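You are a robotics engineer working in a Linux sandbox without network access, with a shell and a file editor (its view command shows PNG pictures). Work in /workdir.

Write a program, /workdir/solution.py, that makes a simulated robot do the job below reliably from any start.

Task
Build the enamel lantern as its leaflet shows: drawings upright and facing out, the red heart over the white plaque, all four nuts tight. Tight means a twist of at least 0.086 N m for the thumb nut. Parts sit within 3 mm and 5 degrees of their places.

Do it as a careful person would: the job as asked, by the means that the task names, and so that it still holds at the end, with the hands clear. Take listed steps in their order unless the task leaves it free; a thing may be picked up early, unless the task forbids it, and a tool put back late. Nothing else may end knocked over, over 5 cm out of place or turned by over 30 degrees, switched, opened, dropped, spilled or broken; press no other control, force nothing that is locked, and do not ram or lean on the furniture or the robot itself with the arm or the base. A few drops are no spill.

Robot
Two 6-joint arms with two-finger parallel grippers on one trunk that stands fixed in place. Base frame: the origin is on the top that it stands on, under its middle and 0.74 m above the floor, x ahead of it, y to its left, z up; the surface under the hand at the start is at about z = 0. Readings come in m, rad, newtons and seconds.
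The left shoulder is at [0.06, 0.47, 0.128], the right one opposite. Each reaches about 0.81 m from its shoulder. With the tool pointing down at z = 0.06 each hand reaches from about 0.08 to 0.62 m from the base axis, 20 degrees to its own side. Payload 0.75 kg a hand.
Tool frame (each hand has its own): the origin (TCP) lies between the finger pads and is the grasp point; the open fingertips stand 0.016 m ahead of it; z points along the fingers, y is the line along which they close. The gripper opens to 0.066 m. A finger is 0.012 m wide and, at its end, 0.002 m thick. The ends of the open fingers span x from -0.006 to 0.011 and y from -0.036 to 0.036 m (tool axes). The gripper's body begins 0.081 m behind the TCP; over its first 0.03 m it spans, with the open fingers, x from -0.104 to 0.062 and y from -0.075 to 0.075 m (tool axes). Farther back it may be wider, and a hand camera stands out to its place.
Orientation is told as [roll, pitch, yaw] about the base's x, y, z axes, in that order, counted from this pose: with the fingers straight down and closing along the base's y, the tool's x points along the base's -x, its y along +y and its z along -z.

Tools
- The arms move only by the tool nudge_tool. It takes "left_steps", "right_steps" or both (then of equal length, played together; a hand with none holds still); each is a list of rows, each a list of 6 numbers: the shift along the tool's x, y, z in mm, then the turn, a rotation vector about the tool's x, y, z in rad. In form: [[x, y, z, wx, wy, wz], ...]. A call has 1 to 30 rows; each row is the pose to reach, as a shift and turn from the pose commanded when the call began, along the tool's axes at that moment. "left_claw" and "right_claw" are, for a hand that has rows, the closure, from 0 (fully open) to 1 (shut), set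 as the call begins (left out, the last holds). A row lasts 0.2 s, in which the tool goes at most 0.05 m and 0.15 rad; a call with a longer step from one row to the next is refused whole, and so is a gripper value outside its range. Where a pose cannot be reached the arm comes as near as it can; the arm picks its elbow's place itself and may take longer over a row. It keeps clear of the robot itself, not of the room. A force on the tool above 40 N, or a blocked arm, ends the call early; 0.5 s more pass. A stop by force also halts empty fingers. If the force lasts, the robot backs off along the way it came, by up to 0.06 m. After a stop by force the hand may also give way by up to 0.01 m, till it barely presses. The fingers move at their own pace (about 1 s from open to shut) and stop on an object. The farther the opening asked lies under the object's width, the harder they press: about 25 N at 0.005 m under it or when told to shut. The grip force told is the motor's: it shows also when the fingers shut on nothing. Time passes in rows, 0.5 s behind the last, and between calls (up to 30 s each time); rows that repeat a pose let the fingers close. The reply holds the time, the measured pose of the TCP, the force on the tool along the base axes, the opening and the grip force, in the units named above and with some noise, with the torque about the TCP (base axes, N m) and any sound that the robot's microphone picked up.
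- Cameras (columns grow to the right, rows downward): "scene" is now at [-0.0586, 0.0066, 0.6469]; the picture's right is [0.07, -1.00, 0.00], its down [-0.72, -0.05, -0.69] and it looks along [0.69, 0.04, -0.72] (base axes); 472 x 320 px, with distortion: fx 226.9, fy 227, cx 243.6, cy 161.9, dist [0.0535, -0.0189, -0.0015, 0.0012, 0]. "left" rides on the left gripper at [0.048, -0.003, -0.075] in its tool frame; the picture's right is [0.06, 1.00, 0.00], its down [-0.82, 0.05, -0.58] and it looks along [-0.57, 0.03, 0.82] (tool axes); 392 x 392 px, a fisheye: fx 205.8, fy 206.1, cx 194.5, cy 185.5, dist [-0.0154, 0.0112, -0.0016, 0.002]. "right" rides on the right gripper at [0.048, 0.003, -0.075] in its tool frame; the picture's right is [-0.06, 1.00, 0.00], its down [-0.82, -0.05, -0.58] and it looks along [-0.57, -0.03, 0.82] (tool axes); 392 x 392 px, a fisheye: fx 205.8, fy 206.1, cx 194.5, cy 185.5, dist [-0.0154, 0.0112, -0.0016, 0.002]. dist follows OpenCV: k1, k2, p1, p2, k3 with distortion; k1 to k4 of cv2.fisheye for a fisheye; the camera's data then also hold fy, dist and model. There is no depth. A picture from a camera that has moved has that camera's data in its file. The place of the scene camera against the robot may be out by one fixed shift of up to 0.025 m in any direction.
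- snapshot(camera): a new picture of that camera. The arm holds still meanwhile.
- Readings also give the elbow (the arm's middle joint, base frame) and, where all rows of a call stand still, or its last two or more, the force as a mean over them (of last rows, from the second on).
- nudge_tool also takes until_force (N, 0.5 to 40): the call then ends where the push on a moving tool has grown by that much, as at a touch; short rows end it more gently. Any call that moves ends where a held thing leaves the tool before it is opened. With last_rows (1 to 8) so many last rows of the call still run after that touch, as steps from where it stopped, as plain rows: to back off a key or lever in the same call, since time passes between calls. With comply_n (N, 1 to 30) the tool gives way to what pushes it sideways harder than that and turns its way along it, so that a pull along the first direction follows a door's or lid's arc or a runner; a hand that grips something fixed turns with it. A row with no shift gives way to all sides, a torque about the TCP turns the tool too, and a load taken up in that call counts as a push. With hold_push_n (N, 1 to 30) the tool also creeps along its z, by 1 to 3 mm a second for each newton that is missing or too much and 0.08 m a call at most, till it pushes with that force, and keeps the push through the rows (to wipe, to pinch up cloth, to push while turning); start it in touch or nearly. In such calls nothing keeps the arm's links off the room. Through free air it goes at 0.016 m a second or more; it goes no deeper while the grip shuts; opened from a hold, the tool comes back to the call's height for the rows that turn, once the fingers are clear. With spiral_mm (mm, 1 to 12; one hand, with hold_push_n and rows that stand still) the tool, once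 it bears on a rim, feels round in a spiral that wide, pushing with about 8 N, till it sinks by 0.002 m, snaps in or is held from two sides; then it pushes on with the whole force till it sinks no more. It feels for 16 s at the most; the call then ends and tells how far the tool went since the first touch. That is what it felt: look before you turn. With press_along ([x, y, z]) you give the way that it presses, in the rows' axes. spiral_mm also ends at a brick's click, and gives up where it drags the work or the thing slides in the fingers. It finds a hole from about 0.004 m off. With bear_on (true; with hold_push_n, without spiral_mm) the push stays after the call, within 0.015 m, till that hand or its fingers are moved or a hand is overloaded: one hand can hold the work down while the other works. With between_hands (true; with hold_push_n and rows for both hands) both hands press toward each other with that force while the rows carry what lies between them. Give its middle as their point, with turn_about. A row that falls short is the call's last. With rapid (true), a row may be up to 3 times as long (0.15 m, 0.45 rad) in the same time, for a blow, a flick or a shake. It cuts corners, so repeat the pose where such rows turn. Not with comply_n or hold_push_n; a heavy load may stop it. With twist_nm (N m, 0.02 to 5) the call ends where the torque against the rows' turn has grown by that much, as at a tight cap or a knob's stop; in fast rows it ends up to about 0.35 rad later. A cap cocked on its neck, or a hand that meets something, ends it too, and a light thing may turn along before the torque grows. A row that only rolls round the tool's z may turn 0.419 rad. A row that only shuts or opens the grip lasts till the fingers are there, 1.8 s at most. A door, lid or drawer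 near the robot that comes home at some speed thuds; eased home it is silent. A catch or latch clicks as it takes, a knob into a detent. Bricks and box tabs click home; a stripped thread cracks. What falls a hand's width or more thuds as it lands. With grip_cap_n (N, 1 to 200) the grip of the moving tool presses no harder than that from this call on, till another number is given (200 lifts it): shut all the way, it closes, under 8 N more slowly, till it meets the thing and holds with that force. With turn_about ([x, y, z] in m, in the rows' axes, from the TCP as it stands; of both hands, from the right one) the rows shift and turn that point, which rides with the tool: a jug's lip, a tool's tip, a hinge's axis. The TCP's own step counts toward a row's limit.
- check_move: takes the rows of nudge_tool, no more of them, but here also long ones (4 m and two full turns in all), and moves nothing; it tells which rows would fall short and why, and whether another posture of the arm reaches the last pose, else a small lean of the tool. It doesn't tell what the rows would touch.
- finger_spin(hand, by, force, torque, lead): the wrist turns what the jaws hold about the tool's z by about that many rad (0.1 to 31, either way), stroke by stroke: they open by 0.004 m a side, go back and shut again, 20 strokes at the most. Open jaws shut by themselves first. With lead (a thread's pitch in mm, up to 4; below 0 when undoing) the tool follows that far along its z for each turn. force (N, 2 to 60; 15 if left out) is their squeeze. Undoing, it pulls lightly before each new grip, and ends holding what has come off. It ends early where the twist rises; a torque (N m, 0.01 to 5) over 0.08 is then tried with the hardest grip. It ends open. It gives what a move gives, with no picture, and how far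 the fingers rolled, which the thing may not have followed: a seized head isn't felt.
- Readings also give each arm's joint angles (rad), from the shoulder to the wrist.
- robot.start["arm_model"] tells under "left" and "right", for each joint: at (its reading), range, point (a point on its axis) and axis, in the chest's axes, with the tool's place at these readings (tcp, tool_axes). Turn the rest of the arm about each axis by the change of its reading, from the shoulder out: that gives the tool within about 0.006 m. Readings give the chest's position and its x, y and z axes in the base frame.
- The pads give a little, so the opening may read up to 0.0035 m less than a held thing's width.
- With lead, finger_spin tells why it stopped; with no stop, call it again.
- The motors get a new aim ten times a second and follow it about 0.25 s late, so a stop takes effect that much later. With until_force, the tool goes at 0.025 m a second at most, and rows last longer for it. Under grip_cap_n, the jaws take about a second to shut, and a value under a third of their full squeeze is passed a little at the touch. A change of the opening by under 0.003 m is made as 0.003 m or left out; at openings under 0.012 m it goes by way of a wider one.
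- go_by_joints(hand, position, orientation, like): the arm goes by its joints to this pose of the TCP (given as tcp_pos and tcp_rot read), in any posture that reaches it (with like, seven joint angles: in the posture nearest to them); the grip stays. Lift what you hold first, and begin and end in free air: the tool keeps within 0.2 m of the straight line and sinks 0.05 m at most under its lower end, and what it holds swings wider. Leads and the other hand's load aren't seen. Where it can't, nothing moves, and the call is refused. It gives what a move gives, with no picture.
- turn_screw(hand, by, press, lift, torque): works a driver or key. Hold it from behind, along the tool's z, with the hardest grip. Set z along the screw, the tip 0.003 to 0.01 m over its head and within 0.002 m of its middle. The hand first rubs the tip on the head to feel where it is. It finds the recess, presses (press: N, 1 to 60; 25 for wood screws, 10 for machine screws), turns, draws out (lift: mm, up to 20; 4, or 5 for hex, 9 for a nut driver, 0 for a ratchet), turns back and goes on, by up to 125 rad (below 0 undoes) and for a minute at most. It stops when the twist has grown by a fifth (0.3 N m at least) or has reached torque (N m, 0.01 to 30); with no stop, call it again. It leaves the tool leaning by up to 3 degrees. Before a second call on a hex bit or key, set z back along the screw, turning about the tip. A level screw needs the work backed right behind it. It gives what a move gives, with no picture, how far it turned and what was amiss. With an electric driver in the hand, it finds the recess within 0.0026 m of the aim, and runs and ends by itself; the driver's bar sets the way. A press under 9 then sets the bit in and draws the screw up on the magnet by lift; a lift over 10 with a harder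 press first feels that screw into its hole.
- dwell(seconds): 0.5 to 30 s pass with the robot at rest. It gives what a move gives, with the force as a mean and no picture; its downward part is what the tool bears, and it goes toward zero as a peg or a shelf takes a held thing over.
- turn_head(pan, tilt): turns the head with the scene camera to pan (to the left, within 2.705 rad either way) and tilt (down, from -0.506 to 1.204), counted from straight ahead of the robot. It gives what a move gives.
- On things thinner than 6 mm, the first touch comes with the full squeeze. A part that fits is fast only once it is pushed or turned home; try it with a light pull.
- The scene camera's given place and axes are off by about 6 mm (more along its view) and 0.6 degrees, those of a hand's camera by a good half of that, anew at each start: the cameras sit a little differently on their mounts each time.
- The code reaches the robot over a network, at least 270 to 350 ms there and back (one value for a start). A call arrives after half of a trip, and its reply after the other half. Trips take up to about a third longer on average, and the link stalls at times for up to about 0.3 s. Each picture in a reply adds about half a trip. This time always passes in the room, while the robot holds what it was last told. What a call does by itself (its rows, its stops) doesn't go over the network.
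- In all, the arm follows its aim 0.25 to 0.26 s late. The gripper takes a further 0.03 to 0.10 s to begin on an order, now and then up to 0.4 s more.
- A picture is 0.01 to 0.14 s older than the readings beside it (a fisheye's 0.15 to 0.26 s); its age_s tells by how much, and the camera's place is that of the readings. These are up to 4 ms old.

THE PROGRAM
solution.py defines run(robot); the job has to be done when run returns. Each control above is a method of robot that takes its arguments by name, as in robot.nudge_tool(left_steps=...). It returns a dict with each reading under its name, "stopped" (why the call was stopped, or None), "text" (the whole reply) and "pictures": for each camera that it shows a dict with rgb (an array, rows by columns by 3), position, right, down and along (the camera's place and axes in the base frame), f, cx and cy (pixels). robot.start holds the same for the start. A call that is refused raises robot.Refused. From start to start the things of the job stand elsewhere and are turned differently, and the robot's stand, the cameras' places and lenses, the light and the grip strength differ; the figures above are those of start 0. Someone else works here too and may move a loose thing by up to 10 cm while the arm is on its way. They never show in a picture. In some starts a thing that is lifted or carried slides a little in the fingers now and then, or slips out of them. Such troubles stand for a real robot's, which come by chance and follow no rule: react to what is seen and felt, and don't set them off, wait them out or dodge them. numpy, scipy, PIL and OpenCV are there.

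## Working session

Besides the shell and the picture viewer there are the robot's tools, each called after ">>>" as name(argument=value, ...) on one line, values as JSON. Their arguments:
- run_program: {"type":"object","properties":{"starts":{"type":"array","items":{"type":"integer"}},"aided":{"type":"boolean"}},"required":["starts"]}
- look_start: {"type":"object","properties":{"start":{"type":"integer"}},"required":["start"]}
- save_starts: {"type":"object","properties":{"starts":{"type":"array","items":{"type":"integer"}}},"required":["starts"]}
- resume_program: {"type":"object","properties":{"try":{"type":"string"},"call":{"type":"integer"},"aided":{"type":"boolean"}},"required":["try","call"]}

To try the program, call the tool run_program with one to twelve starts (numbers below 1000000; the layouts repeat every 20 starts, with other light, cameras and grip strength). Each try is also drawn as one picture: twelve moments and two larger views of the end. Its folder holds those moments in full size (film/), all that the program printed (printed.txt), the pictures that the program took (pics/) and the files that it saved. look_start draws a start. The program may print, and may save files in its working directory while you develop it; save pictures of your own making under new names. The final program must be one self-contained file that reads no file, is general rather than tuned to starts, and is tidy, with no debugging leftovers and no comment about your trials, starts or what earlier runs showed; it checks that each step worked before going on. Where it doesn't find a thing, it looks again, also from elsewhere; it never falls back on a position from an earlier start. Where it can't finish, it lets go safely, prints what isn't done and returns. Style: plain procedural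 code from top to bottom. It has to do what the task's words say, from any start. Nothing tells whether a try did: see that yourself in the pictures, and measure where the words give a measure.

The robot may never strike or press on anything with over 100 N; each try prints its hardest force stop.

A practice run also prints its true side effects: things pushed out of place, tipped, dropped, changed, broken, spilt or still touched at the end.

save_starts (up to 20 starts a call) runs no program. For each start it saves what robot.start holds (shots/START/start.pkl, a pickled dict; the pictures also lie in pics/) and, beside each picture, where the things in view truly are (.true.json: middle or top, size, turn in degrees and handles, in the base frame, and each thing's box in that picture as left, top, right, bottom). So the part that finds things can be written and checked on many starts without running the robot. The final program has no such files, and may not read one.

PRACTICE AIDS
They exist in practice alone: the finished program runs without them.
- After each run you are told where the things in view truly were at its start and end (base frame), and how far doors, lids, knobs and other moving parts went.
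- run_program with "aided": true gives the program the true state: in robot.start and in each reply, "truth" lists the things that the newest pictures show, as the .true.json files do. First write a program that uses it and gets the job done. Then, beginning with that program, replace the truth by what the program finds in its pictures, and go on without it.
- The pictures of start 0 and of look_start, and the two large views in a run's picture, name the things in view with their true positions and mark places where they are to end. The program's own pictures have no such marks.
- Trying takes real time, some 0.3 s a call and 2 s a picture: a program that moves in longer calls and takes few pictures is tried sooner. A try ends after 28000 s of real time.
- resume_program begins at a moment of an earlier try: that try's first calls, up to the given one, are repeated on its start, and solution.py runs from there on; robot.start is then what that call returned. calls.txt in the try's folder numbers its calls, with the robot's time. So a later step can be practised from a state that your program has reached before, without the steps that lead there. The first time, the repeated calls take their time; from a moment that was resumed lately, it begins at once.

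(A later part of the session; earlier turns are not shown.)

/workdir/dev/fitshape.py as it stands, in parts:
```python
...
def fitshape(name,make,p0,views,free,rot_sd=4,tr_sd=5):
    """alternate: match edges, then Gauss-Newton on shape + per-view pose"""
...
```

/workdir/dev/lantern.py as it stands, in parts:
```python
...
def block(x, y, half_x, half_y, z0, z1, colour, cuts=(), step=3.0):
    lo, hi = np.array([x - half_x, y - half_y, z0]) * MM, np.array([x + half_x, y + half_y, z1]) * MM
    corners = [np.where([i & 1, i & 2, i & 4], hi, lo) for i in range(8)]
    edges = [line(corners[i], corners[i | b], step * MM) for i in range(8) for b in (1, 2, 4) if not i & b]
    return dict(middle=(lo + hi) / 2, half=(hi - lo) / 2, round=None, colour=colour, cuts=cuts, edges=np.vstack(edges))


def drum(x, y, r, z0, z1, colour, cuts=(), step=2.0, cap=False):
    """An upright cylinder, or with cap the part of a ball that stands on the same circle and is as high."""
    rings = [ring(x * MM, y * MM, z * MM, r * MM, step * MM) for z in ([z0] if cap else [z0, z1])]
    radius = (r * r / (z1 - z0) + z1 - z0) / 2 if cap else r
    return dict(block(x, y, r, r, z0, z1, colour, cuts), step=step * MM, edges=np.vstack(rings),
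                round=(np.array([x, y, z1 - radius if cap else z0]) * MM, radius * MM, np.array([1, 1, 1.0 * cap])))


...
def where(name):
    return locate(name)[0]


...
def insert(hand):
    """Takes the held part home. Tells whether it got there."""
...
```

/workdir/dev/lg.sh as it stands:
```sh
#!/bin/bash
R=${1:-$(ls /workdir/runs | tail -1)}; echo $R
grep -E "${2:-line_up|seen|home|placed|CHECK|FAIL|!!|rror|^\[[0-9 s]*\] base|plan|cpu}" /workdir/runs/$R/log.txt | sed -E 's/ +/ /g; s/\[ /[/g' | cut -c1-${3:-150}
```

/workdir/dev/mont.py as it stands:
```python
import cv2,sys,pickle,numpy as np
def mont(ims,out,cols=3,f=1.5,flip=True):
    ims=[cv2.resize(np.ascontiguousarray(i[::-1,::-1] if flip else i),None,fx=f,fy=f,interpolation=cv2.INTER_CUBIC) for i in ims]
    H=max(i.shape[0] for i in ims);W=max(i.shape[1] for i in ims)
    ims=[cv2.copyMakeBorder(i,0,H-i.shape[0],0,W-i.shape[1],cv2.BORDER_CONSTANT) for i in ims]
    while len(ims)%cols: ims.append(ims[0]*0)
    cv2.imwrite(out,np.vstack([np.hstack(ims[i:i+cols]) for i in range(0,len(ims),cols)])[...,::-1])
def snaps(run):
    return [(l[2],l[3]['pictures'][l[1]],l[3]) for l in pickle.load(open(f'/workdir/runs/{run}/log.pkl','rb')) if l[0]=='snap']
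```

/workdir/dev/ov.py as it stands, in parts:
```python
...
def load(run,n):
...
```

```bash
cd /workdir; bash dev/lg.sh "" "." 170 | sed 's/dq \[[^]]*\]//' | head -40
```

```text
024_start9
[417 0s] [138.8 7.8 147.8 -4.6 1.5 1609.4]
[417 0s] [148.1 -6. 217.7 -0.5 102.2 -8. ] [141.5 47.6 117.5 -0.9 149.9 -18.3]
[418 984s] travel r 15 at [137. 7.4 137.5] miss [-1.8 -0.6 -10.4]  F [-1. -5.8 -2.7] op 24.7
[419 984s] [0.7 0.2 -5.2 -2.5 -8.3 12.7]
[419 984s] pic right post4=0.60 frame=0.60
[420 990s] travel r 15 at [87.4 -174. 75.4] miss [-0.1 1.7 -3.1]  F [-1.2 1.5 -1.2] op 24.7
[421 990s] [0.7 0.3 -5.2 -1.7 -8. 13.4]
[421 990s] pic right base=0.67 post1=0.90 post2=0.37 frame=0.66
[422 995s] travel r 15 at [138. 5.6 153.1] miss [-0.9 -2.2 5.4]  F [-1.2 -5.7 -2.8] op 24.7
[423 995s] [0.7 0.3 -5.2 -2. -7.5 13.7]
[423 995s] pic right post4=0.58 frame=0.60
[424 1001s] travel r 15 at [88.7 -174.1 77.4] miss [1.1 1.6 -1.1]  F [-0.5 0.2 -0.8] op 24.7
[425 1001s] [1.8 0.3 0.5 -0.3 25.5 4.6]
[425 1001s] pic right base=0.62 post1=0.87 post2=0.34 frame=0.62
[426 1006s] travel r 15 at [136.8 5.5 149.3] miss [-2. -2.3 1.5]  F [-1.4 -5.8 -2.5] op 24.7
[427 1006s] [1.9 0.3 0.5 -0.7 25.3 3.8]
[427 1006s] pic right post4=0.50 frame=0.65
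[428 1012s] travel r 15 at [89.1 -171.9 79.1] miss [1.4 4. 0.7]  F [0.5 1.5 -1.1] op 24.7
[429 1012s] [1.9 0.3 0.5 -0.3 24.6 3.5]
[429 1012s] pic right base=0.67 post1=0.88 post2=0.31 frame=0.66
```

```bash
cd /workdir; python dev/ov.py 024_start9 419,427 3 "60,110,360,380"; grep -h -A12 '"top frame"' shots/9/pics/000_scene.true.json | tr -d ' \n' | cut -c1-400
```

```text
{"time_s":0.0,"things":[{"name":"lanternbase","centre":[0.18,0.01,0.057],"size":[0.116,0.116,0.102],"yaw":-90.0,"tilt":0,"foot_top_z":[0.006,0.109],"box":[224,177,267,227]},{"name":"candlecup","centre":[0.218,0.141,0.011],"size":[0.043,0.043,0.01],"yaw":-151.0,"tilt":0,"foot_top_z":[0.006,0.016],"box":[195,186,210,200]},{"name":"tealight","centre":[0.205,0.215,0.015],"size":[0.038,0.038,0.018],"ya
```

View /workdir/tmp/a.png

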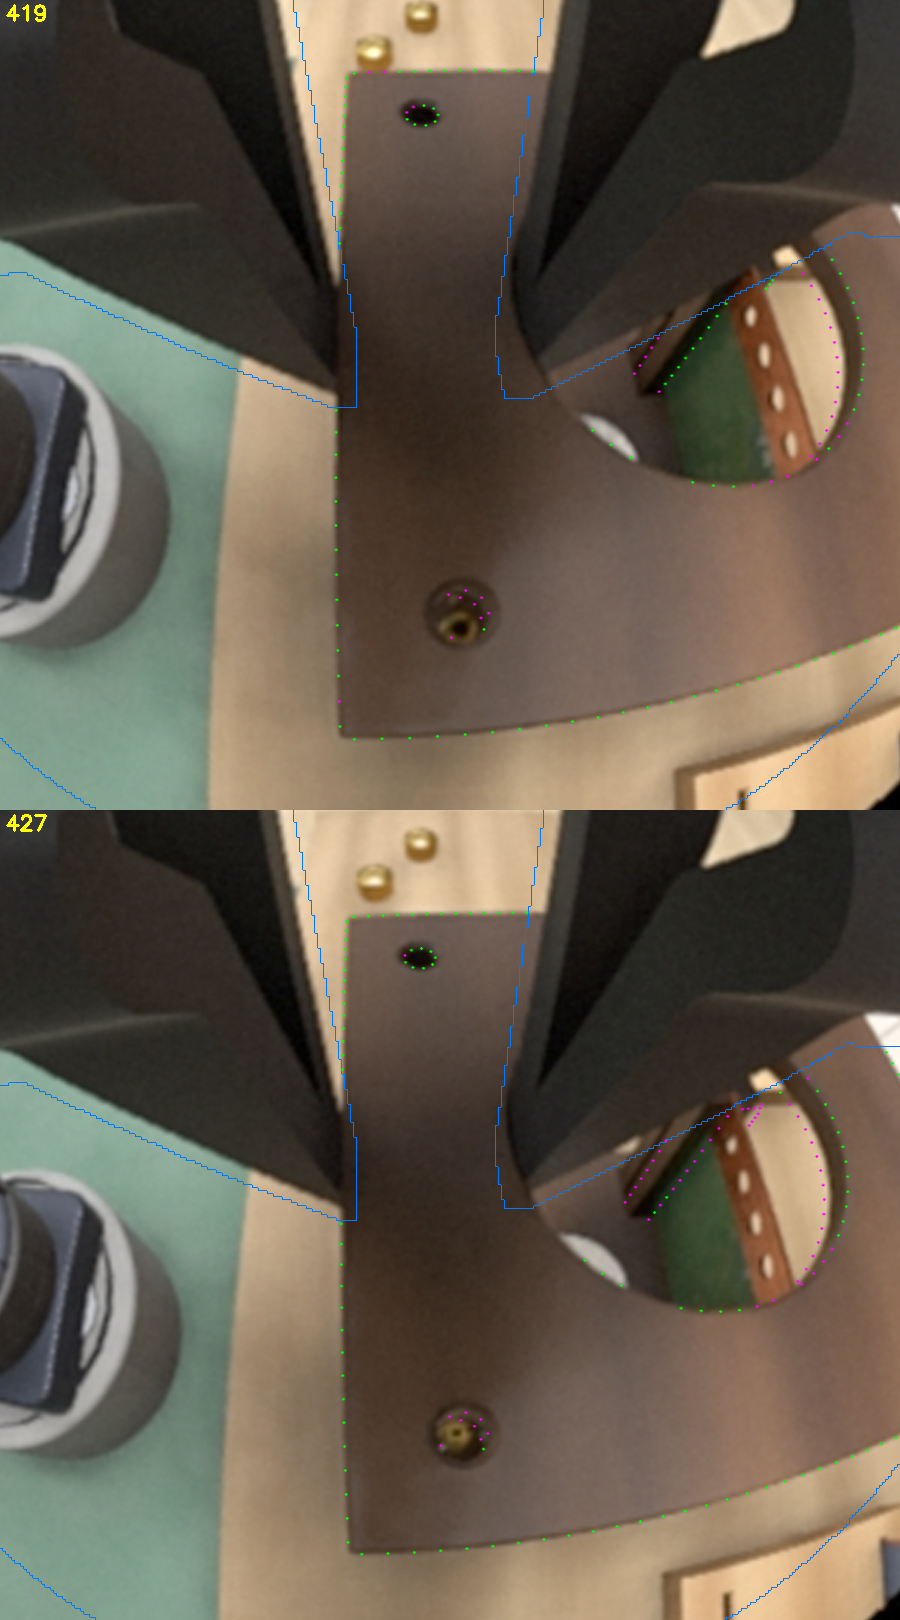

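```bash
cd /workdir; cat dev/fitshape.py | head -40; python - <<'E'
import sys; sys.path.insert(0,'/workdir/dev')
from ov import *
for c in (410,412,417):
    pic,d=load('023_start9',c); print(c,L.where('frame')[:3,3]*1000,L.where('right')[:3,3]*1000,L.STATE['mean'][L.FRAMES['right grip']['slot']]*1000)
pic,d=load('024_start9',419); a=pic['rgb'][::-1,::-1,::-1][290:340,190:240]
pic,d=load('023_start9',412); b=pic['rgb'][::-1,::-1,::-1][295:345,185:235]; c=pic['rgb'][::-1,::-1,::-1][200:300,240:340]
pic,d=load('023_start9',417); e=pic['rgb'][::-1,::-1,::-1][290:340,190:240]
cv2.imwrite('tmp/a.png',np.hstack([cv2.resize(np.clip(x*1.6,0,255).astype(np.uint8),(400,400),interpolation=cv2.INTER_CUBIC) for x in (a,b,e,c)]))
E
```

```text
import sys; sys.path.insert(0,'/workdir/dev')
from ov import *; from lantern import *; from ovc import crop
from scipy.optimize import least_squares
def fitshape(name,make,p0,views,free,rot_sd=4,tr_sd=5):
    """alternate: match edges, then Gauss-Newton on shape + per-view pose"""
    p=np.array(p0,float); V=[]
    for run,n in views:
        pic,d=load(run,n); SHAPES[kind(name)]=FRAMES[name]['solids']=make(p); fade(name,1,[tr_sd]*3+[rot_sd]*3); measure(pic,name,0)
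        V.append([pic,(dict(STATE),{k:dict(v) for k,v in FRAMES.items()},dict(ARMS))])
    for it in range(8):
        A=np.eye(len(free))/9; b=(np.array(p0)-p)[free]/9; sc=[]; ims=[]
        for pic,(S,F,AR) in V:
            STATE.update(S); FRAMES.clear(); FRAMES.update(F); ARMS.update(AR); FRAMES[name]['solids']=make(p); fade(name,1,[1,1,1,.1,.1,.1]); sc.append(measure(pic,name,0)); S.update(STATE)
            e=part_edges(pic,name); o,s=edge_peaks(pic['image'],e,3); k=(s/(1+(o/1.)**2)).argmax(1); r=np.arange(len(k)); o,s=o[r,k],s[r,k]; w=s/(1+(o/(1.2 if it<4 else .6))**2)**2*4
            M=where(name); eye=carry(inverse(M),where(pic['lens'])[:3,3]); cols=[]
            for j in free:
                q=p.copy(); q[j]+=.2; e0=in_picture(pic,M,outline(make(p),eye)); e1=in_picture(pic,M,outline(make(q),eye))
                i0=norm(e['uv'][:,None]-e0['uv']).argmin(1)
                d=e1['uv'][None]-e['uv'][:,None]; dn=(d*e1['normal'][None]).sum(2); cost=norm(d)*.3+abs(dn)+5*(1-abs(e['normal']@e1['normal'].T))+300*abs(e['depth'][:,None]-e1['depth'])
                i=cost.argmin(1); n_=unit(e['normal']+e1['normal'][i]*np.sign((e['normal']*e1['normal'][i]).sum(1))[:,None]); cols.append((d[r,i]*n_).sum(1)/.2)
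            Js=np.array(cols).T; Jp=e['slope']*np.array([tr_sd]*3+[rot_sd]*3)*MM
            N=np.linalg.inv(Jp.T*w@Jp+np.eye(6)); W=np.diag(w)-(Jp.T*w).T@N@(Jp.T*w); A+=Js.T@W@Js; b+=Js.T@W@o
            if it==7: ims.append(crop(pic,[name],320))
        p[free]+=np.clip(np.linalg.solve(A,b),-1.5,1.5)
    print(name,p,'sd',np.sqrt(np.diag(np.linalg.inv(A))),'scores',np.array(sc)); return ims
if __name__=='__main__':
    R='008_start9'; ims=[]
    ims+=fitshape('dome',lambda p:[drum(0,0,p[0],p[1],p[2],COPPER,cap=True),drum(0,0,p[0],p[1]-p[7],p[1],COPPER),drum(0,0,p[3],p[4],p[5],BRASS,step=1.5),drum(0,0,p[6],p[2]-1,p[4],BRASS)],[33,7,21,7,26,36,3,1],[(R,33),(R,38),('004_x',0)][:2],[1,2,3,4,7])
    WAX[0]=[130,115,100]
    ims+=fitshape('light',lambda p:[drum(0,0,p[0],0,p[1],WAX)],[19,18],[(R,42),(R,47),(R,51)],[1])
    ims+=fitshape('cup',lambda p:[drum(0,0,p[0],0,p[1],BRASS)],[21.5,10],[(R,56),(R,61),(R,80)],[1])
    ims+=fitshape('nut 1',lambda p:[drum(0,0,p[0],p[3],p[1],BRASS,step=1),drum(0,0,p[0],p[1],p[2],BRASS,cap=True,step=1)],[10,14,16.5,1],[(R,66),(R,71),(R,75)],[1,3])
    mont(ims,'/workdir/tmp/a.png',cols=4,f=1,flip=False)
410 [ 129.85 -178.5    15.58] [  86.42 -178.81   73.52] [ 0.1  -0.14 -1.23 -2.12 -3.25  6.3 ]
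412 [ 129.75 -178.39   15.66] [  88.73 -176.13   53.8 ] [ 0.1  -0.14 -1.23 -2.13 -3.21  6.3 ]
417 [ 129.97 -178.49   59.77] [  87.66 -175.92   78.49] [ 1.15  0.15  3.3  -1.87 -5.09  8.63]
```

View /workdir/tmp/a.png

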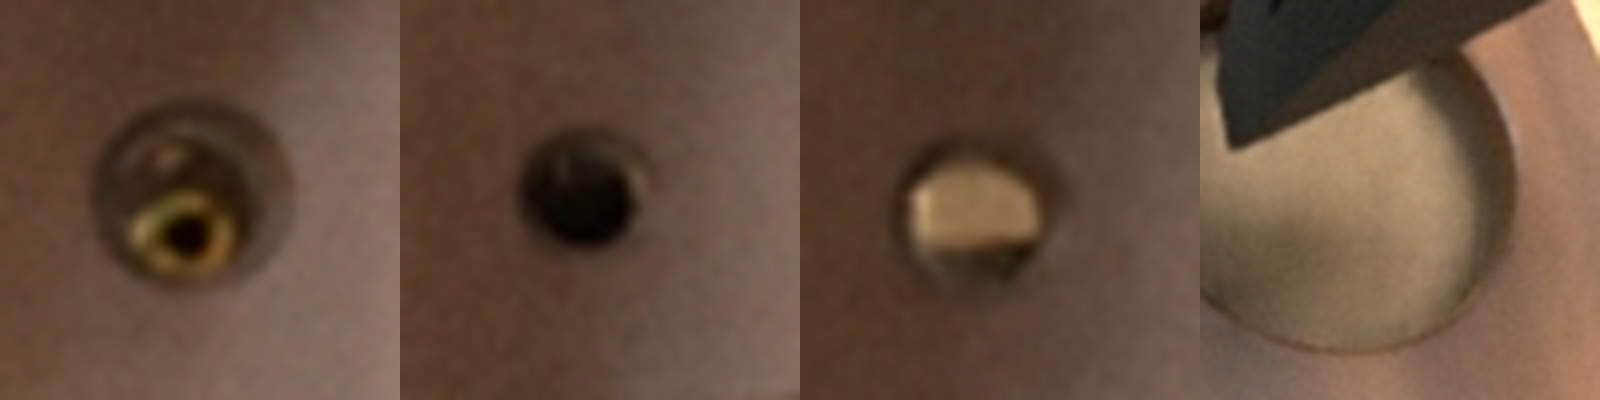

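```bash
cd /workdir; cat > dev/slips.py <<'E'
import sys,glob,pickle,os; sys.path.insert(0,'/workdir/dev')
import numpy as np
np.set_printoptions(precision=1,suppress=True,linewidth=200)
for run in sys.argv[1:]:
    run=os.path.basename(run); last={}; n=0
    for f in sorted(glob.glob(f'/workdir/runs/{run}/ov/*.pkl'),key=lambda f:int(os.path.basename(f)[:-4])):
        d=pickle.load(open(f,'rb'))
        for h,a in d['A'].items():
            if a['held']:
                e=d['S']['mean'][d['F'][h+' grip']['slot']]*1000; k=(h,a['held'],d['F'][a['held']]['local'].tobytes()); p=last.get(k,np.zeros(6)); last[k]=e; n+=1
                if np.abs(e-p)[:3].max()>1.8 or np.abs(e-p)[3:].max()>45: print(run,d['n'],h,a['held'],p,'->',e)
    print(run,'lifts',len(last),'pics',n)
E
python dev/slips.py runs/01[0-9]* runs/02*
```

```text
010_start9 48 left cup [0. 0. 0. 0. 0. 0.] -> [  0.8  -0.   -3.6   2.8 -30.5   0.1]
010_start9 58 left cup [  1.2   0.1  -4.   -4.3 -35.6  -0.2] -> [  4.7   0.   -5.3   2.3 -43.6   0. ]
010_start9 65 left cup [  4.7   0.   -5.3   2.3 -43.6   0. ] -> [  1.8   0.   -5.   -1.8 -55.2  -0.2]
010_start9 72 left cup [  1.8   0.   -5.   -1.8 -55.2  -0.2] -> [  3.8   0.1  -4.    2.9 -50.2  -0.6]
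010_start9 79 left cup [  3.8   0.1  -4.    2.9 -50.2  -0.6] -> [  1.1   0.   -1.5   6.4 -18.5  -0.6]
010_start9 lifts 5 pics 41
011_start9 lifts 0 pics 0
012_start9 lifts 0 pics 0
013_start9 lifts 0 pics 0
014_start9 lifts 0 pics 0
015_start9 42 left cup [-0.3  0.  -0.3 -0.5 -2.4  0. ] -> [  0.3   0.1  -2.5  -1.9 -24.4   0.1]
015_start9 lifts 1 pics 6
016_start9 104 left post 3 [-0.7  0.  -0.5  8.2  4.  -4.3] -> [ 0.6  0.   1.8  3.4 36.4 -0.9]
016_start9 lifts 6 pics 42
017_start9 lifts 1 pics 12
018_start9 lifts 0 pics 0
019_start9 lifts 1 pics 20
020_start9 lifts 1 pics 16
021_start9 290 right red [0. 0. 0. 0. 0. 0.] -> [-0.5  0.  -2.2 -0.2 -5.3 -0.2]
021_start9 lifts 1 pics 6
022_start9 290 right red [0. 0. 0. 0. 0. 0.] -> [-0.   0.  -2.1  2.5 -2.5  4.3]
022_start9 345 right blue [0. 0. 0. 0. 0. 0.] -> [ -1.8  -0.1  -2.5   6.4   6.5 -16.8]
022_start9 384 right blue [ -0.5  -1.6  -1.9  48.9  11.3 -28.5] -> [ -1.   -1.7  -3.7  46.   23.8 -31.3]
022_start9 lifts 2 pics 118
023_start9 328 right blue [0. 0. 0. 0. 0. 0.] -> [ 3.5 -0.   7.9  1.6  7.7  0.3]
023_start9 417 right frame [0. 0. 0. 0. 0. 0.] -> [ 1.2  0.1  3.3 -1.9 -5.1  8.6]
023_start9 lifts 3 pics 35
024_start9 419 right frame [0. 0. 0. 0. 0. 0.] -> [ 0.7  0.2 -5.2 -2.5 -8.3 12.7]
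024_start9 425 right frame [ 0.7  0.3 -5.2 -2.  -7.5 13.7] -> [ 1.8  0.3  0.5 -0.3 25.5  4.6]
024_start9 lifts 1 pics 6
```

```bash
cd /workdir; cat > dev/t_x.py <<'E'
import sys; sys.path.insert(0,'/workdir/dev')
from fitshape import *
V=[('023_start9',410),('023_start9',412),('023_start9',417),('024_start9',421),('024_start9',425),('024_start9',429)]
mk=lambda p:[block(0,0,p[0],p[0],8-p[1],8,WALNUT,[drum(0,0,p[2],8-p[1],8,0.8*WALNUT,step=3)]+[drum(x*p[4]/41,y*p[4]/41,p[3],8-p[1],8,SHADE) for x,y in CORNERS])]
ims=fitshape('frame',mk,[55,6,30,3.3,41],V,[1,2,3,4],rot_sd=8,tr_sd=2)
mont(ims[:3]+ims[4:5],'/workdir/tmp/a.png',cols=4,f=1.2,flip=False)
E
python dev/t_x.py; python - <<'E'
import json
for t in json.load(open('/workdir/shots/9/pics/000_scene.true.json'))['things']:
    if t['name'] in('top frame','red heart panel','thumb nut','copper dome'): print(t)
E
```

```text
frame [55.    5.88 29.74  3.06 40.87] sd [0.09 0.03 0.04 0.04] scores [0.58 0.62 0.75 0.7  0.72 0.74]
{'name': 'red heart panel', 'centre': [0.299, -0.23, 0.045], 'size': [0.07, 0.002, 0.069], 'yaw': -90.0, 'tilt': 3, 'foot_top_z': [0.01, 0.079], 'box': [312, 161, 342, 172]}
{'name': 'top frame', 'centre': [0.13, -0.175, 0.019], 'size': [0.11, 0.11, 0.008], 'yaw': -90.0, 'tilt': 0, 'foot_top_z': [0.015, 0.023], 'box': [291, 204, 339, 247]}
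{'name': 'copper dome', 'centre': [0.304, 0.395, 0.018], 'size': [0.066, 0.066, 0.036], 'yaw': 147.0, 'tilt': 0, 'foot_top_z': [0.0, 0.036], 'box': [117, 159, 139, 176]}
{'name': 'thumb nut', 'centre': [0.115, 0.125, 0.014], 'size': [0.02, 0.02, 0.016], 'yaw': 90.0, 'tilt': 0, 'foot_top_z': [0.006, 0.023], 'box': [199, 223, 207, 232]}
{'name': 'thumb nut', 'centre': [0.115, 0.185, 0.014], 'size': [0.02, 0.02, 0.016], 'yaw': 90.0, 'tilt': 0, 'foot_top_z': [0.006, 0.023], 'box': [177, 223, 186, 231]}
{'name': 'thumb nut', 'centre': [0.115, 0.245, 0.014], 'size': [0.02, 0.02, 0.016], 'yaw': 90.0, 'tilt': 0, 'foot_top_z': [0.006, 0.023], 'box': [155, 222, 164, 230]}
```

View /workdir/tmp/a.png

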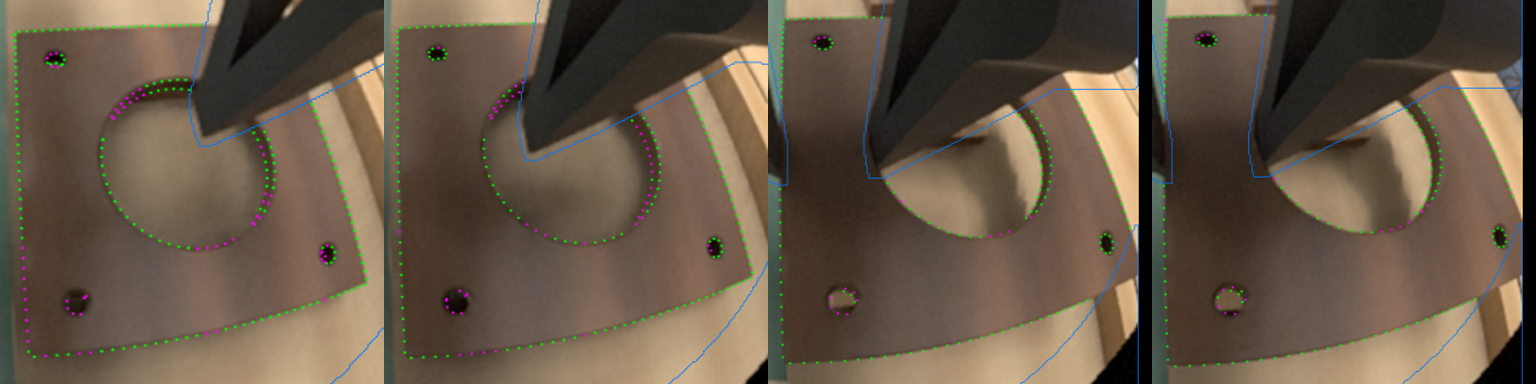

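```bash
cd /workdir; ls; ls dev dev/src; wc -l dev/src/*.py; cat dev/build.sh; cat solution.py
```

```text
dev
log.txt
pics
runs
shots
solution.py
start0
tmp
dev:
__pycache__
arm1.py
arm2.py
arm3.py
build.sh
col1.py
core.py
dbg.py
fing1.py
fing2.py
fing3.py
fit2.py
fitshape.py
fric1.py
fric2.py
fric3.py
fric4.py
fric5.py
fric6.py
fric7.py
fric8.py
geo1.py
geo2.py
geo3.py
geo4.py
kin.py
lantern.py
lg.sh
lib0.py
mont.py
ov.py
ovc.py
ovp.py
plot.py
rep4.py
slips.py
sol_steps.py
src
t_c.py
t_f2.py
t_find.py
t_m.py
t_plan.py
t_re.py
t_sag.py
t_tone.py
t_view.py
t_x.py
vis0.py
wrap.py

dev/src:
a_geometry.py
b_kit.py
c_filter.py
d_seeing.py
e_arms.py
f_survey.py
g_handling.py
z_run.py
  223 dev/src/a_geometry.py
   79 dev/src/b_kit.py
  101 dev/src/c_filter.py
  218 dev/src/d_seeing.py
  202 dev/src/e_arms.py
   54 dev/src/f_survey.py
  218 dev/src/g_handling.py
   50 dev/src/z_run.py
 1145 total
#!/bin/bash
cd /workdir/dev; first=1; : > lantern.py
for f in src/*.py; do [ $first = 1 ] || printf '\n\n' >> lantern.py; first=0; cat $f >> lantern.py; done
import sys; sys.path.insert(0,'/workdir/dev')
from wrap import *
from lantern import *
RESUME='023_start9/ov/417.pkl'
def run(robot):
    r=begin(robot,RESUME); hand='right'; name='frame'
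    try:
        goal=bring(hand, raised(seat_of(name), approach_height(name, SEATS[name]))); log(difference(goal,pose(R=DOWN))*1000)
        q0=ARMS[hand]['q']; q1=reach(hand,goal); log(q0*100,q1*100)
        home=where(hand)
        for k in range(3):
            L.travel(hand,goal); sight(hand); log(STATE['mean'][FRAMES['right grip']['slot']]*1000)
            L.travel(hand,home); sight(hand); log(STATE['mean'][FRAMES['right grip']['slot']]*1000)
    except Exception: log(traceback.format_exc()); L.picture('right'); L.picture('scene')
    flush()
```

```bash
cd /workdir; cat dev/src/a_*.py dev/src/b_*.py dev/src/c_*.py
```

```text
"""Builds the enamel lantern as its leaflet shows.

Poses are 4 x 4 matrices in the base frame, in metres; shapes and spreads are written in mm and mrad.
One Kalman filter holds the errors of both arms, of the cameras' mounts and of every part's pose. It is fed by
laying the parts' known outlines on the edges in the pictures.
"""
from itertools import product

import cv2
import numpy as np
from scipy.linalg import block_diag
from scipy.spatial import cKDTree
from scipy.spatial.transform import Rotation

MM = 0.001
HANDS = ("left", "right")
OTHER = dict(left="right", right="left")
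RANDOM = np.random.default_rng(0)
STATE = {}
FRAMES = {}
ARMS = {}
SEATS = {}


# ---------------------------------------------------------------- poses and cameras

def rot(w):
    return cv2.Rodrigues(np.asarray(w, float))[0]


def pose(p=(0, 0, 0), R=None):
    M = np.eye(4)
    M[:3, 3] = p
    if R is not None:
        M[:3, :3] = R
    return M


def upright(x, y, z, yaw=0.0):
    return pose((x, y, z), rot((0, 0, yaw)))


def heading(M):
    return np.arctan2(M[1, 0], M[0, 0])


def wrapped(angle):
    return (angle + np.pi) % (2 * np.pi) - np.pi


def inverse(M):
    return pose(-M[:3, :3].T @ M[:3, 3], M[:3, :3].T)


def carry(M, points):
    return np.asarray(points) @ M[:3, :3].T + M[:3, 3]


def shifted(M, twist):
    return pose(M[:3, 3] + twist[:3], rot(twist[3:]) @ M[:3, :3])


def raised(M, height):
    return pose((0, 0, height)) @ M


def difference(A, B):
    return np.r_[A[:3, 3] - B[:3, 3], Rotation.from_matrix(A[:3, :3] @ B[:3, :3].T).as_rotvec()]


def at_point(twists, p):
    """Twists about the origin (one a column), told as twists about the point p."""
    return np.vstack([twists[:3] + np.cross(twists[3:].T, p).T, twists[3:]])


def norm(v):
    return np.linalg.norm(v, axis=-1)


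def unit(v):
    return v / (norm(v)[..., None] + 1e-12)


def from_axes(position, axes):
    u, _, v = np.linalg.svd(np.array(axes).T)
    return pose(position, u @ v)


def project(pic, P):
    x, y, z = P[..., 0], P[..., 1], P[..., 2]
    k = pic["dist"]
    if pic["model"] == "fisheye":
        r = np.hypot(x, y) + 1e-12
        t = np.arctan2(r, z)
        q = np.minimum(t, 1.5) ** 2
        s = t * (1 + q * (k[0] + q * (k[1] + q * (k[2] + q * k[3])))) / r
        a, b = x * s, y * s
    else:
        x, y = x / np.maximum(z, 1e-3), y / np.maximum(z, 1e-3)
        q = np.minimum(x * x + y * y, 2.5)
        s = 1 + q * (k[0] + q * (k[1] + q * k[4]))
        a = x * s + 2 * k[2] * x * y + k[3] * (q + 2 * x * x)
        b = y * s + k[2] * (q + 2 * y * y) + 2 * k[3] * x * y
    return np.stack([pic["f"] * a + pic["cx"], pic["fy"] * b + pic["cy"]], -1)


def rays(pic, uv):
    a = (np.asarray(uv, float).reshape(-1, 2) - [pic["cx"], pic["cy"]]) / [pic["f"], pic["fy"]]
    k = pic["dist"]
    if pic["model"] != "fisheye":
        a = cv2.undistortPoints(a[:, None], np.eye(3), np.array(k))[:, 0]
        return unit(np.c_[a, np.ones(len(a))])
    t = d = norm(a)
    for _ in range(4):
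        q = t * t
        t = d / (1 + q * (k[0] + q * (k[1] + q * (k[2] + q * k[3]))))
    return np.c_[unit(a) * np.sin(t)[:, None], np.cos(t)]


# ---------------------------------------------------------------- solids

def line(a, b, step):
    """Points along a line, each with the line's direction."""
    a, b = np.array(a, float), np.array(b, float)
    n = max(1, int(norm(b - a) / step + 0.37))
    return np.c_[a + np.outer((np.arange(n) + 0.5) / n, b - a), np.tile(unit(b - a), (n, 1))]


def ring(x, y, z, r, step):
    a = np.linspace(0, 2 * np.pi, max(8, int(2 * np.pi * r / step)), endpoint=False)
    return np.c_[x + r * np.cos(a), y + r * np.sin(a), z + 0 * a, -np.sin(a), np.cos(a), 0 * a]


def block(x, y, half_x, half_y, z0, z1, colour, cuts=(), step=3.0):
    lo, hi = np.array([x - half_x, y - half_y, z0]) * MM, np.array([x + half_x, y + half_y, z1]) * MM
    corners = [np.where([i & 1, i & 2, i & 4], hi, lo) for i in range(8)]
    edges = [line(corners[i], corners[i | b], step * MM) for i in range(8) for b in (1, 2, 4) if not i & b]
    return dict(middle=(lo + hi) / 2, half=(hi - lo) / 2, round=None, colour=colour, cuts=cuts, edges=np.vstack(edges))


def drum(x, y, r, z0, z1, colour, cuts=(), step=2.0, cap=False):
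    """An upright cylinder, or with cap the part of a ball that stands on the same circle and is as high."""
    rings = [ring(x * MM, y * MM, z * MM, r * MM, step * MM) for z in ([z0] if cap else [z0, z1])]
    radius = (r * r / (z1 - z0) + z1 - z0) / 2 if cap else r
    return dict(block(x, y, r, r, z0, z1, colour, cuts), step=step * MM, edges=np.vstack(rings),
                round=(np.array([x, y, z1 - radius if cap else z0]) * MM, radius * MM, np.array([1, 1, 1.0 * cap])))


def span(solid, o, D, grow=0.0):
    """Where rays from o enter and leave a solid, and its normals there."""
    D = np.where(np.abs(D) < 1e-9, 1e-9, D)
    centre, half = (solid["middle"] - o) / D, (solid["half"] + grow) / np.abs(D)
    t0, t1 = (centre - half).max(1), (centre + half).min(1)
    n0, n1 = -np.sign(D) * (centre - half == t0[:, None]), np.sign(D) * (centre + half == t1[:, None])
    if solid["round"]:
        centre, r, w = solid["round"]
        q = o - centre
        a, b = (D * D) @ w + 1e-12, D @ (q * w)
        disc = b * b - a * (q * q @ w - r * r)
        root = np.sqrt(np.maximum(disc, 0))
        s0, s1 = np.where(disc > 0, (-b - root) / a, 9.0), np.where(disc > 0, (-b + root) / a, -9.0)
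        n0 = np.where((s0 > t0)[:, None], unit((q + s0[:, None] * D) * w), n0)
        n1 = np.where((s1 < t1)[:, None], unit((q + s1[:, None] * D) * w), n1)
        t0, t1 = np.maximum(t0, s0), np.minimum(t1, s1)
    return t0, t1, n0, n1


def distance(solid, points):
    """About how far the points lie outside a solid."""
    d = np.abs(points - solid["middle"]) - solid["half"]
    if solid["round"]:
        centre, r, w = solid["round"]
        d[:, 0], d[:, 1] = -1, np.sqrt((points - centre) ** 2 @ w) - r
    return norm(np.maximum(d, 0)) + np.minimum(d.max(1), 0)


def cast(poses, eye, D):
    """Depth, name of the part and expected colour along rays from the eye."""
    depth = np.where(D[:, 2] < -0.01, -eye[2] / np.minimum(D[:, 2], -0.01), 5.0)
    owner = np.full(len(D), "table", object)
    colour = np.tile(TABLE[1], (len(D), 1))
    for name, M in poses.items():
        o, local = carry(inverse(M), eye), D @ M[:3, :3]
        for solid in FRAMES[name]["solids"]:
            middle = solid["middle"] - o
            i = np.flatnonzero(middle @ middle - (local @ middle) ** 2 < solid["half"] @ solid["half"])
            if not len(i):
                continue
            t, end, normal, _ = span(solid, o, local[i])
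            keep = (t < end) & (t > 0) & (t < depth[i])
            i, t, end, normal = i[keep], t[keep], end[keep], normal[keep]
            paint = np.tile(solid["colour"], (len(i), 1, 1))
            for cut in solid["cuts"] if len(i) else ():
                a, b, _, wall = span(cut, o, local[i], 2e-5)
                inside = (a <= t) & (t < b)
                t = np.where(inside, b, t)
                normal[inside], paint[inside] = -wall[inside], cut["colour"]
            keep = (t < end) & (t < depth[i])
            i, up = i[keep], np.clip(normal[keep] @ M[2, :3], 0, 1)[:, None]
            depth[i], owner[i], colour[i] = t[keep], name, paint[keep, 0] * (1 - up) + paint[keep, 1] * up
    return depth, owner, colour


def outline(solids, o):
    """Points and directions of the edges of solids as seen from o."""
    edges = []
    for solid in solids:
        edges += [solid["edges"]] + [cut["edges"] for cut in solid["cuts"]]
        if not solid["round"]:
            continue
        centre, r, w = solid["round"]
        v = (o - centre) * w
        d = max(norm(v), 1.01 * r)
        if w[2]:
            limb = ring(0, 0, r * r / d, r * np.sqrt(1 - (r / d) ** 2), solid["step"])
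            R = rot(unit(np.cross([0, 0, 1], v)) * np.arccos(v[2] / d))
            limb = np.c_[limb[:, :3] @ R.T + centre, limb[:, 3:] @ R.T]
            edges.append(limb[limb[:, 2] > solid["middle"][2] - solid["half"][2]])
        else:
            for a in np.arctan2(v[1], v[0]) + np.array([1, -1]) * np.arccos(r / d):
                foot = centre + r * np.array([np.cos(a), np.sin(a), 0])
                edges.append(line(foot, foot + solid["half"] * [0, 0, 2], solid["step"]))
    return np.vstack(edges)
# ---------------------------------------------------------------- the kit and the hand

# Colours of an upright face and of a top face.
TABLE = np.array([[125.0, 90, 55], [185, 155, 115]])
WALNUT = np.array([[65.0, 42, 31], [105, 76, 68]])
SHADE = np.array([[25.0, 14, 8], [45, 28, 20]])
WAX = np.array([[165.0, 142, 112], [240, 238, 235]])
BRASS = np.array([[140.0, 100, 20]] * 2)
COPPER = np.array([[135.0, 65, 35]] * 2)
ENAMELS = dict(red=[125.0, 38, 22], yellow=[140.0, 110, 25], blue=[70.0, 85, 120], green=[60.0, 100, 45])

POSTS = ["post %d" % i for i in range(1, 5)]
NUTS = ["nut %d" % i for i in range(1, 5)]
PARTS = ["base", "frame", "dome", "light", "cup", "red", "blue", "green", "yellow", *POSTS, *NUTS]
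ROUND = ("cup", "light", "nut", "dome")

PITCH = 41
CORNERS = [(PITCH, -PITCH), (-PITCH, -PITCH), (PITCH, PITCH), (-PITCH, PITCH)]
PLATE_TOP, POCKET_FLOOR, RECESS_FLOOR, ROD_TOP = 20, 14, 16.5, 104
POST_TOP = POCKET_FLOOR + 75
FRAME_TOP = POST_TOP + 8


def panel(name, hidden):
    """A panel above the height that is hidden. On the red one the copper strip hardly shows."""
    bands = [(hidden, 69, ENAMELS[name])] if name == "red" else [(hidden, 54, ENAMELS[name]), (54, 69, COPPER[0])]
    return ([block(0, 0, 0.7, 34.6, z0, z1, np.array([colour] * 2), step=2) for z0, z1, colour in bands]
            + [block(0, y, 0.7, 0.02, hidden, 69, COPPER, step=99) for y in (-34.62, 34.62)])


SHAPES = dict(
    base=[block(0, 0, 58, 58, 6, PLATE_TOP, WALNUT,
                [block(x, y, 9.9, 9.9, POCKET_FLOOR, PLATE_TOP, 0.9 * WALNUT) for x, y in CORNERS]
                + [drum(0, 0, 23, RECESS_FLOOR, PLATE_TOP, 0.9 * WALNUT, step=3)])]
    + [block(-58, 0, 0.5, 17, 8.5, 17.5, WAX)] + [drum(x, y, 2, POCKET_FLOOR, ROD_TOP, BRASS, step=4) for x, y in CORNERS],
    cup=[drum(0, 0, 21.5, 0, 10, BRASS)],
    light=[drum(0, 0, 19, 0, 18, WAX)],
    post=[block(0, 0, 9, 9, 0, 75, WALNUT, [drum(0, 0, 2.65, 0, 75, 0.5 * SHADE)]
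                + [block(7.4 * x, 7.4 * y, 1.3 + 0.3 * abs(x), 1.3 + 0.3 * abs(y), 0, 75, SHADE, step=6)
                   for x, y in ((1, 0), (-1, 0), (0, 1), (0, -1))], step=2)],
    frame=[block(0, 0, 55, 55, 0, 8, WALNUT, [drum(0, 0, 30, 0, 8, 0.8 * WALNUT, step=3)]
                 + [drum(x, y, 2.9, 0, 8, SHADE) for x, y in CORNERS])],
    nut=[drum(0, 0, 10, 0.7, 12.8, BRASS, step=1.5), drum(0, 0, 10, 12.8, 16.5, BRASS, step=1.5, cap=True)],
    dome=[drum(0, 0, 33, 6, 8, COPPER), drum(0, 0, 33, 8, 20.5, COPPER, cap=True), drum(0, 0, 3, 20, 26, BRASS),
          drum(0, 0, 8, 26, 36, BRASS, step=1.5)],
    stand=[block(0, 0, 30, 115, -14, 0, TABLE)],
    rack=[block(0, 0, 48, 95, -4, 13, TABLE)],
    trunk=[drum(0, 0, 35, 0, 150, SHADE), drum(0, 0, 35, 150, 300, SHADE)],
    **{name: panel(name, 0) for name in ENAMELS})
RACKED = {name: panel(name, 20) for name in ENAMELS}

# For finding a part: its usual height over the table; the height and radius of the patch that it makes in a picture;
# how that patch differs from its surroundings in brightness, redness and yellowness.
LOOKS = dict(base=(5.5, 20, 55, (-0.35, 0.07, -0.05)), frame=(15, 8, 55, (-0.27, 0.1, -0.03)),
             post=(20, 38, 13, (-0.5, 0.07, 0.06)), cup=(6, 5, 21, (-0.34, 0.08, 0.4)),
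             light=(6, 15, 19, (0.57, -0.14, -0.19)), nut=(4, 9, 11, (-0.11, 0.01, 0.2)),
             dome=(4, 12, 31, (-0.43, 0.25, 0.16)), red=(10, 44, 13, (-0.59, 0.37, 0.05)),
             blue=(10, 37, 10, (-0.33, -0.24, -0.29)), green=(10, 37, 10, (-0.13, -0.31, 0.04)),
             yellow=(10, 37, 10, (-0.01, -0.07, 0.24)))

# Edges of one finger that show against the room, and points that enclose it (tool axes, y from the pad outward).
FINGER_EDGES = [((0.7, 0, 15.9), (7.1, 0, 15.65)), ((-22.2, 5.75, -42.3), (-2.6, 0.35, 12.5)),
                ((9.2, 3.4, 11.9), (17.9, 22.7, -31.8))]
FINGER_PIECES = [[(-1.4, 0, 16), (9.3, 0, 16), (9, 2, 16), (-1.4, 2, 16), (-28, 7, -53), (-22, 8, -78), (20, 5.5, -40),
                  (21, 27, -42), (-28, 28, -53)],
                 [(20, 5.5, -39), (27.5, 5.5, -44), (27.5, 6.5, -53), (21, 8, -78), (20, 29, -39), (28, 29, -44),
                  (28, 29, -53), (21, 34, -78), (-22, 8, -78)]]

# How a part is held: where the pads go (y, z on the part), its width, the squeeze, the tool's leans (the best first)
# and the part's symmetry; then how far above its seat it begins to engage, and its play there.
GRIPS = dict(cup=dict(at=(0, 10.5), width=43, squeeze=9, leans=(0, 0.15), turns=24, mouth=3.5, play=1.0),
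             light=dict(at=(0, 15), width=38, squeeze=7, leans=(0, 0.15), turns=24, mouth=9, play=0.9),
             post=dict(at=(0, 65), width=18, squeeze=200, leans=(0.45, 0.6, 0.3, 0), turns=4, mouth=ROD_TOP - POCKET_FLOOR, play=0.9),
             frame=dict(at=(42.5, 5), width=25, squeeze=200, leans=(0, 0.2, 0.35), turns=4, mouth=ROD_TOP - POST_TOP, play=0.8),
             nut=dict(at=(0, 8), width=20, squeeze=200, leans=(0,), turns=24, mouth=ROD_TOP - FRAME_TOP, play=0.6),
             dome=dict(at=(0, 32), width=16, squeeze=200, leans=(0, 0.2, 0.4), turns=24, mouth=6, play=1.0),
             **{name: dict(at=(0, 61), width=2, squeeze=200, leans=(0.4, 0.2, 0, -0.2, -0.4), turns=1, mouth=70, play=0.9)
                for name in ENAMELS})
PADS = np.array([1.5, 0, 11]) * MM
# ---------------------------------------------------------------- the filter

def reserve(spread):
    n = len(STATE["mean"])
    STATE["mean"] = np.r_[STATE["mean"], np.zeros(len(spread))]
    STATE["cov"] = block_diag(STATE["cov"], np.diag((np.array(spread) * MM) ** 2))
    return slice(n, n + len(spread))


def fade(name, kept, spread):
    """Keeps a share of what is known of a frame's error and adds fresh doubt along its own axes."""
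    slot = FRAMES[name]["slot"]
    STATE["mean"][slot] *= kept
    STATE["cov"][slot] *= kept
    STATE["cov"][:, slot] *= kept
    STATE["cov"][slot, slot] += np.diag((np.array(spread) * MM) ** 2)


def attach(name, parent, local, spread):
    if name not in FRAMES:
        FRAMES[name] = dict(slot=reserve(np.zeros(6)), solids=SHAPES.get(kind(name), []))
    FRAMES[name].update(parent=parent, local=local)
    fade(name, 0, spread)


def kind(name):
    return name.split()[0]


def forward(hand, q):
    """The tool's pose at these joint angles and the joints' twists."""
    arm = ARMS[hand]
    R, t, axes, points = np.eye(3), np.zeros(3), [], []
    for axis, point, angle in zip(arm["axes"], arm["points"], q - arm["at"]):
        axes.append(R @ axis)
        points.append(R @ point + t)
        R = R @ rot(axis * angle)
        t = points[-1] - R @ point
    return pose(t, R) @ arm["tool"], np.vstack([np.cross(points, axes).T, np.transpose(axes)])


def true_forward(hand, q):
    """Like forward, with the arm's errors (joint offsets, sag, place and tilt of its foot); also their twists."""
    errors = STATE["mean"][ARMS[hand]["slot"]]
    M, J = forward(hand, q)
    bend = np.c_[np.eye(6), np.diag(at_point(J, M[:3, 3])[2])[:, 1:3]]
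    M, J = forward(hand, q + bend @ errors[:8])
    return pose(errors[8:11], rot([*errors[11:], 0])) @ M, np.c_[J @ bend, np.eye(6)[:, :5]]


def solve(model, hand, goal, q):
    """Joint angles near q that bring the tool to the goal, or None."""
    for _ in range(25):
        M, J = model(hand, q)
        J, miss = at_point(J[:, :6], M[:3, 3]), difference(goal, M)
        if np.abs(miss).max() < 2e-5:
            return q
        step = np.linalg.solve(J.T @ J + 1e-6 * np.eye(6), J.T @ miss)
        q = q + step / max(1, np.abs(step).max() / 0.4)
    return None


def locate(name):
    """A frame's pose, and its twist by each of the filter's unknowns."""
    frame = FRAMES[name]
    M, J = locate(frame["parent"]) if frame["parent"] else (np.eye(4), np.zeros((6, len(STATE["mean"]))))
    if name in ARMS:
        M, J[:, ARMS[name]["slot"]] = true_forward(name, ARMS[name]["q"])
    error = STATE["mean"][frame["slot"]]
    M = M @ frame["local"] @ pose(error[:3], rot(error[3:]))
    J[:, frame["slot"]] = at_point(np.kron(np.eye(2), M[:3, :3]), -M[:3, 3])
    return M, J


def where(name):
    return locate(name)[0]


def all_poses():
    return {name: where(name) for name in FRAMES if FRAMES[name]["solids"]}


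def relative(name, other):
    """How the filter's unknowns move one frame against another, as twists about the first one's origin."""
    M, twists = locate(name)
    return at_point(twists - locate(other)[1] if other else twists, M[:3, 3])


def observe(H, miss, spread):
    shared = STATE["cov"] @ H.T
    gain = shared @ np.linalg.inv(H @ shared + np.diag((np.array(spread) * MM) ** 2))
    STATE["mean"] += gain @ miss
    STATE["cov"] -= gain @ shared.T


def remember():
    return STATE["mean"].copy(), STATE["cov"].copy()


def recall(memory):
    STATE["mean"], STATE["cov"] = memory[0].copy(), memory[1].copy()
```

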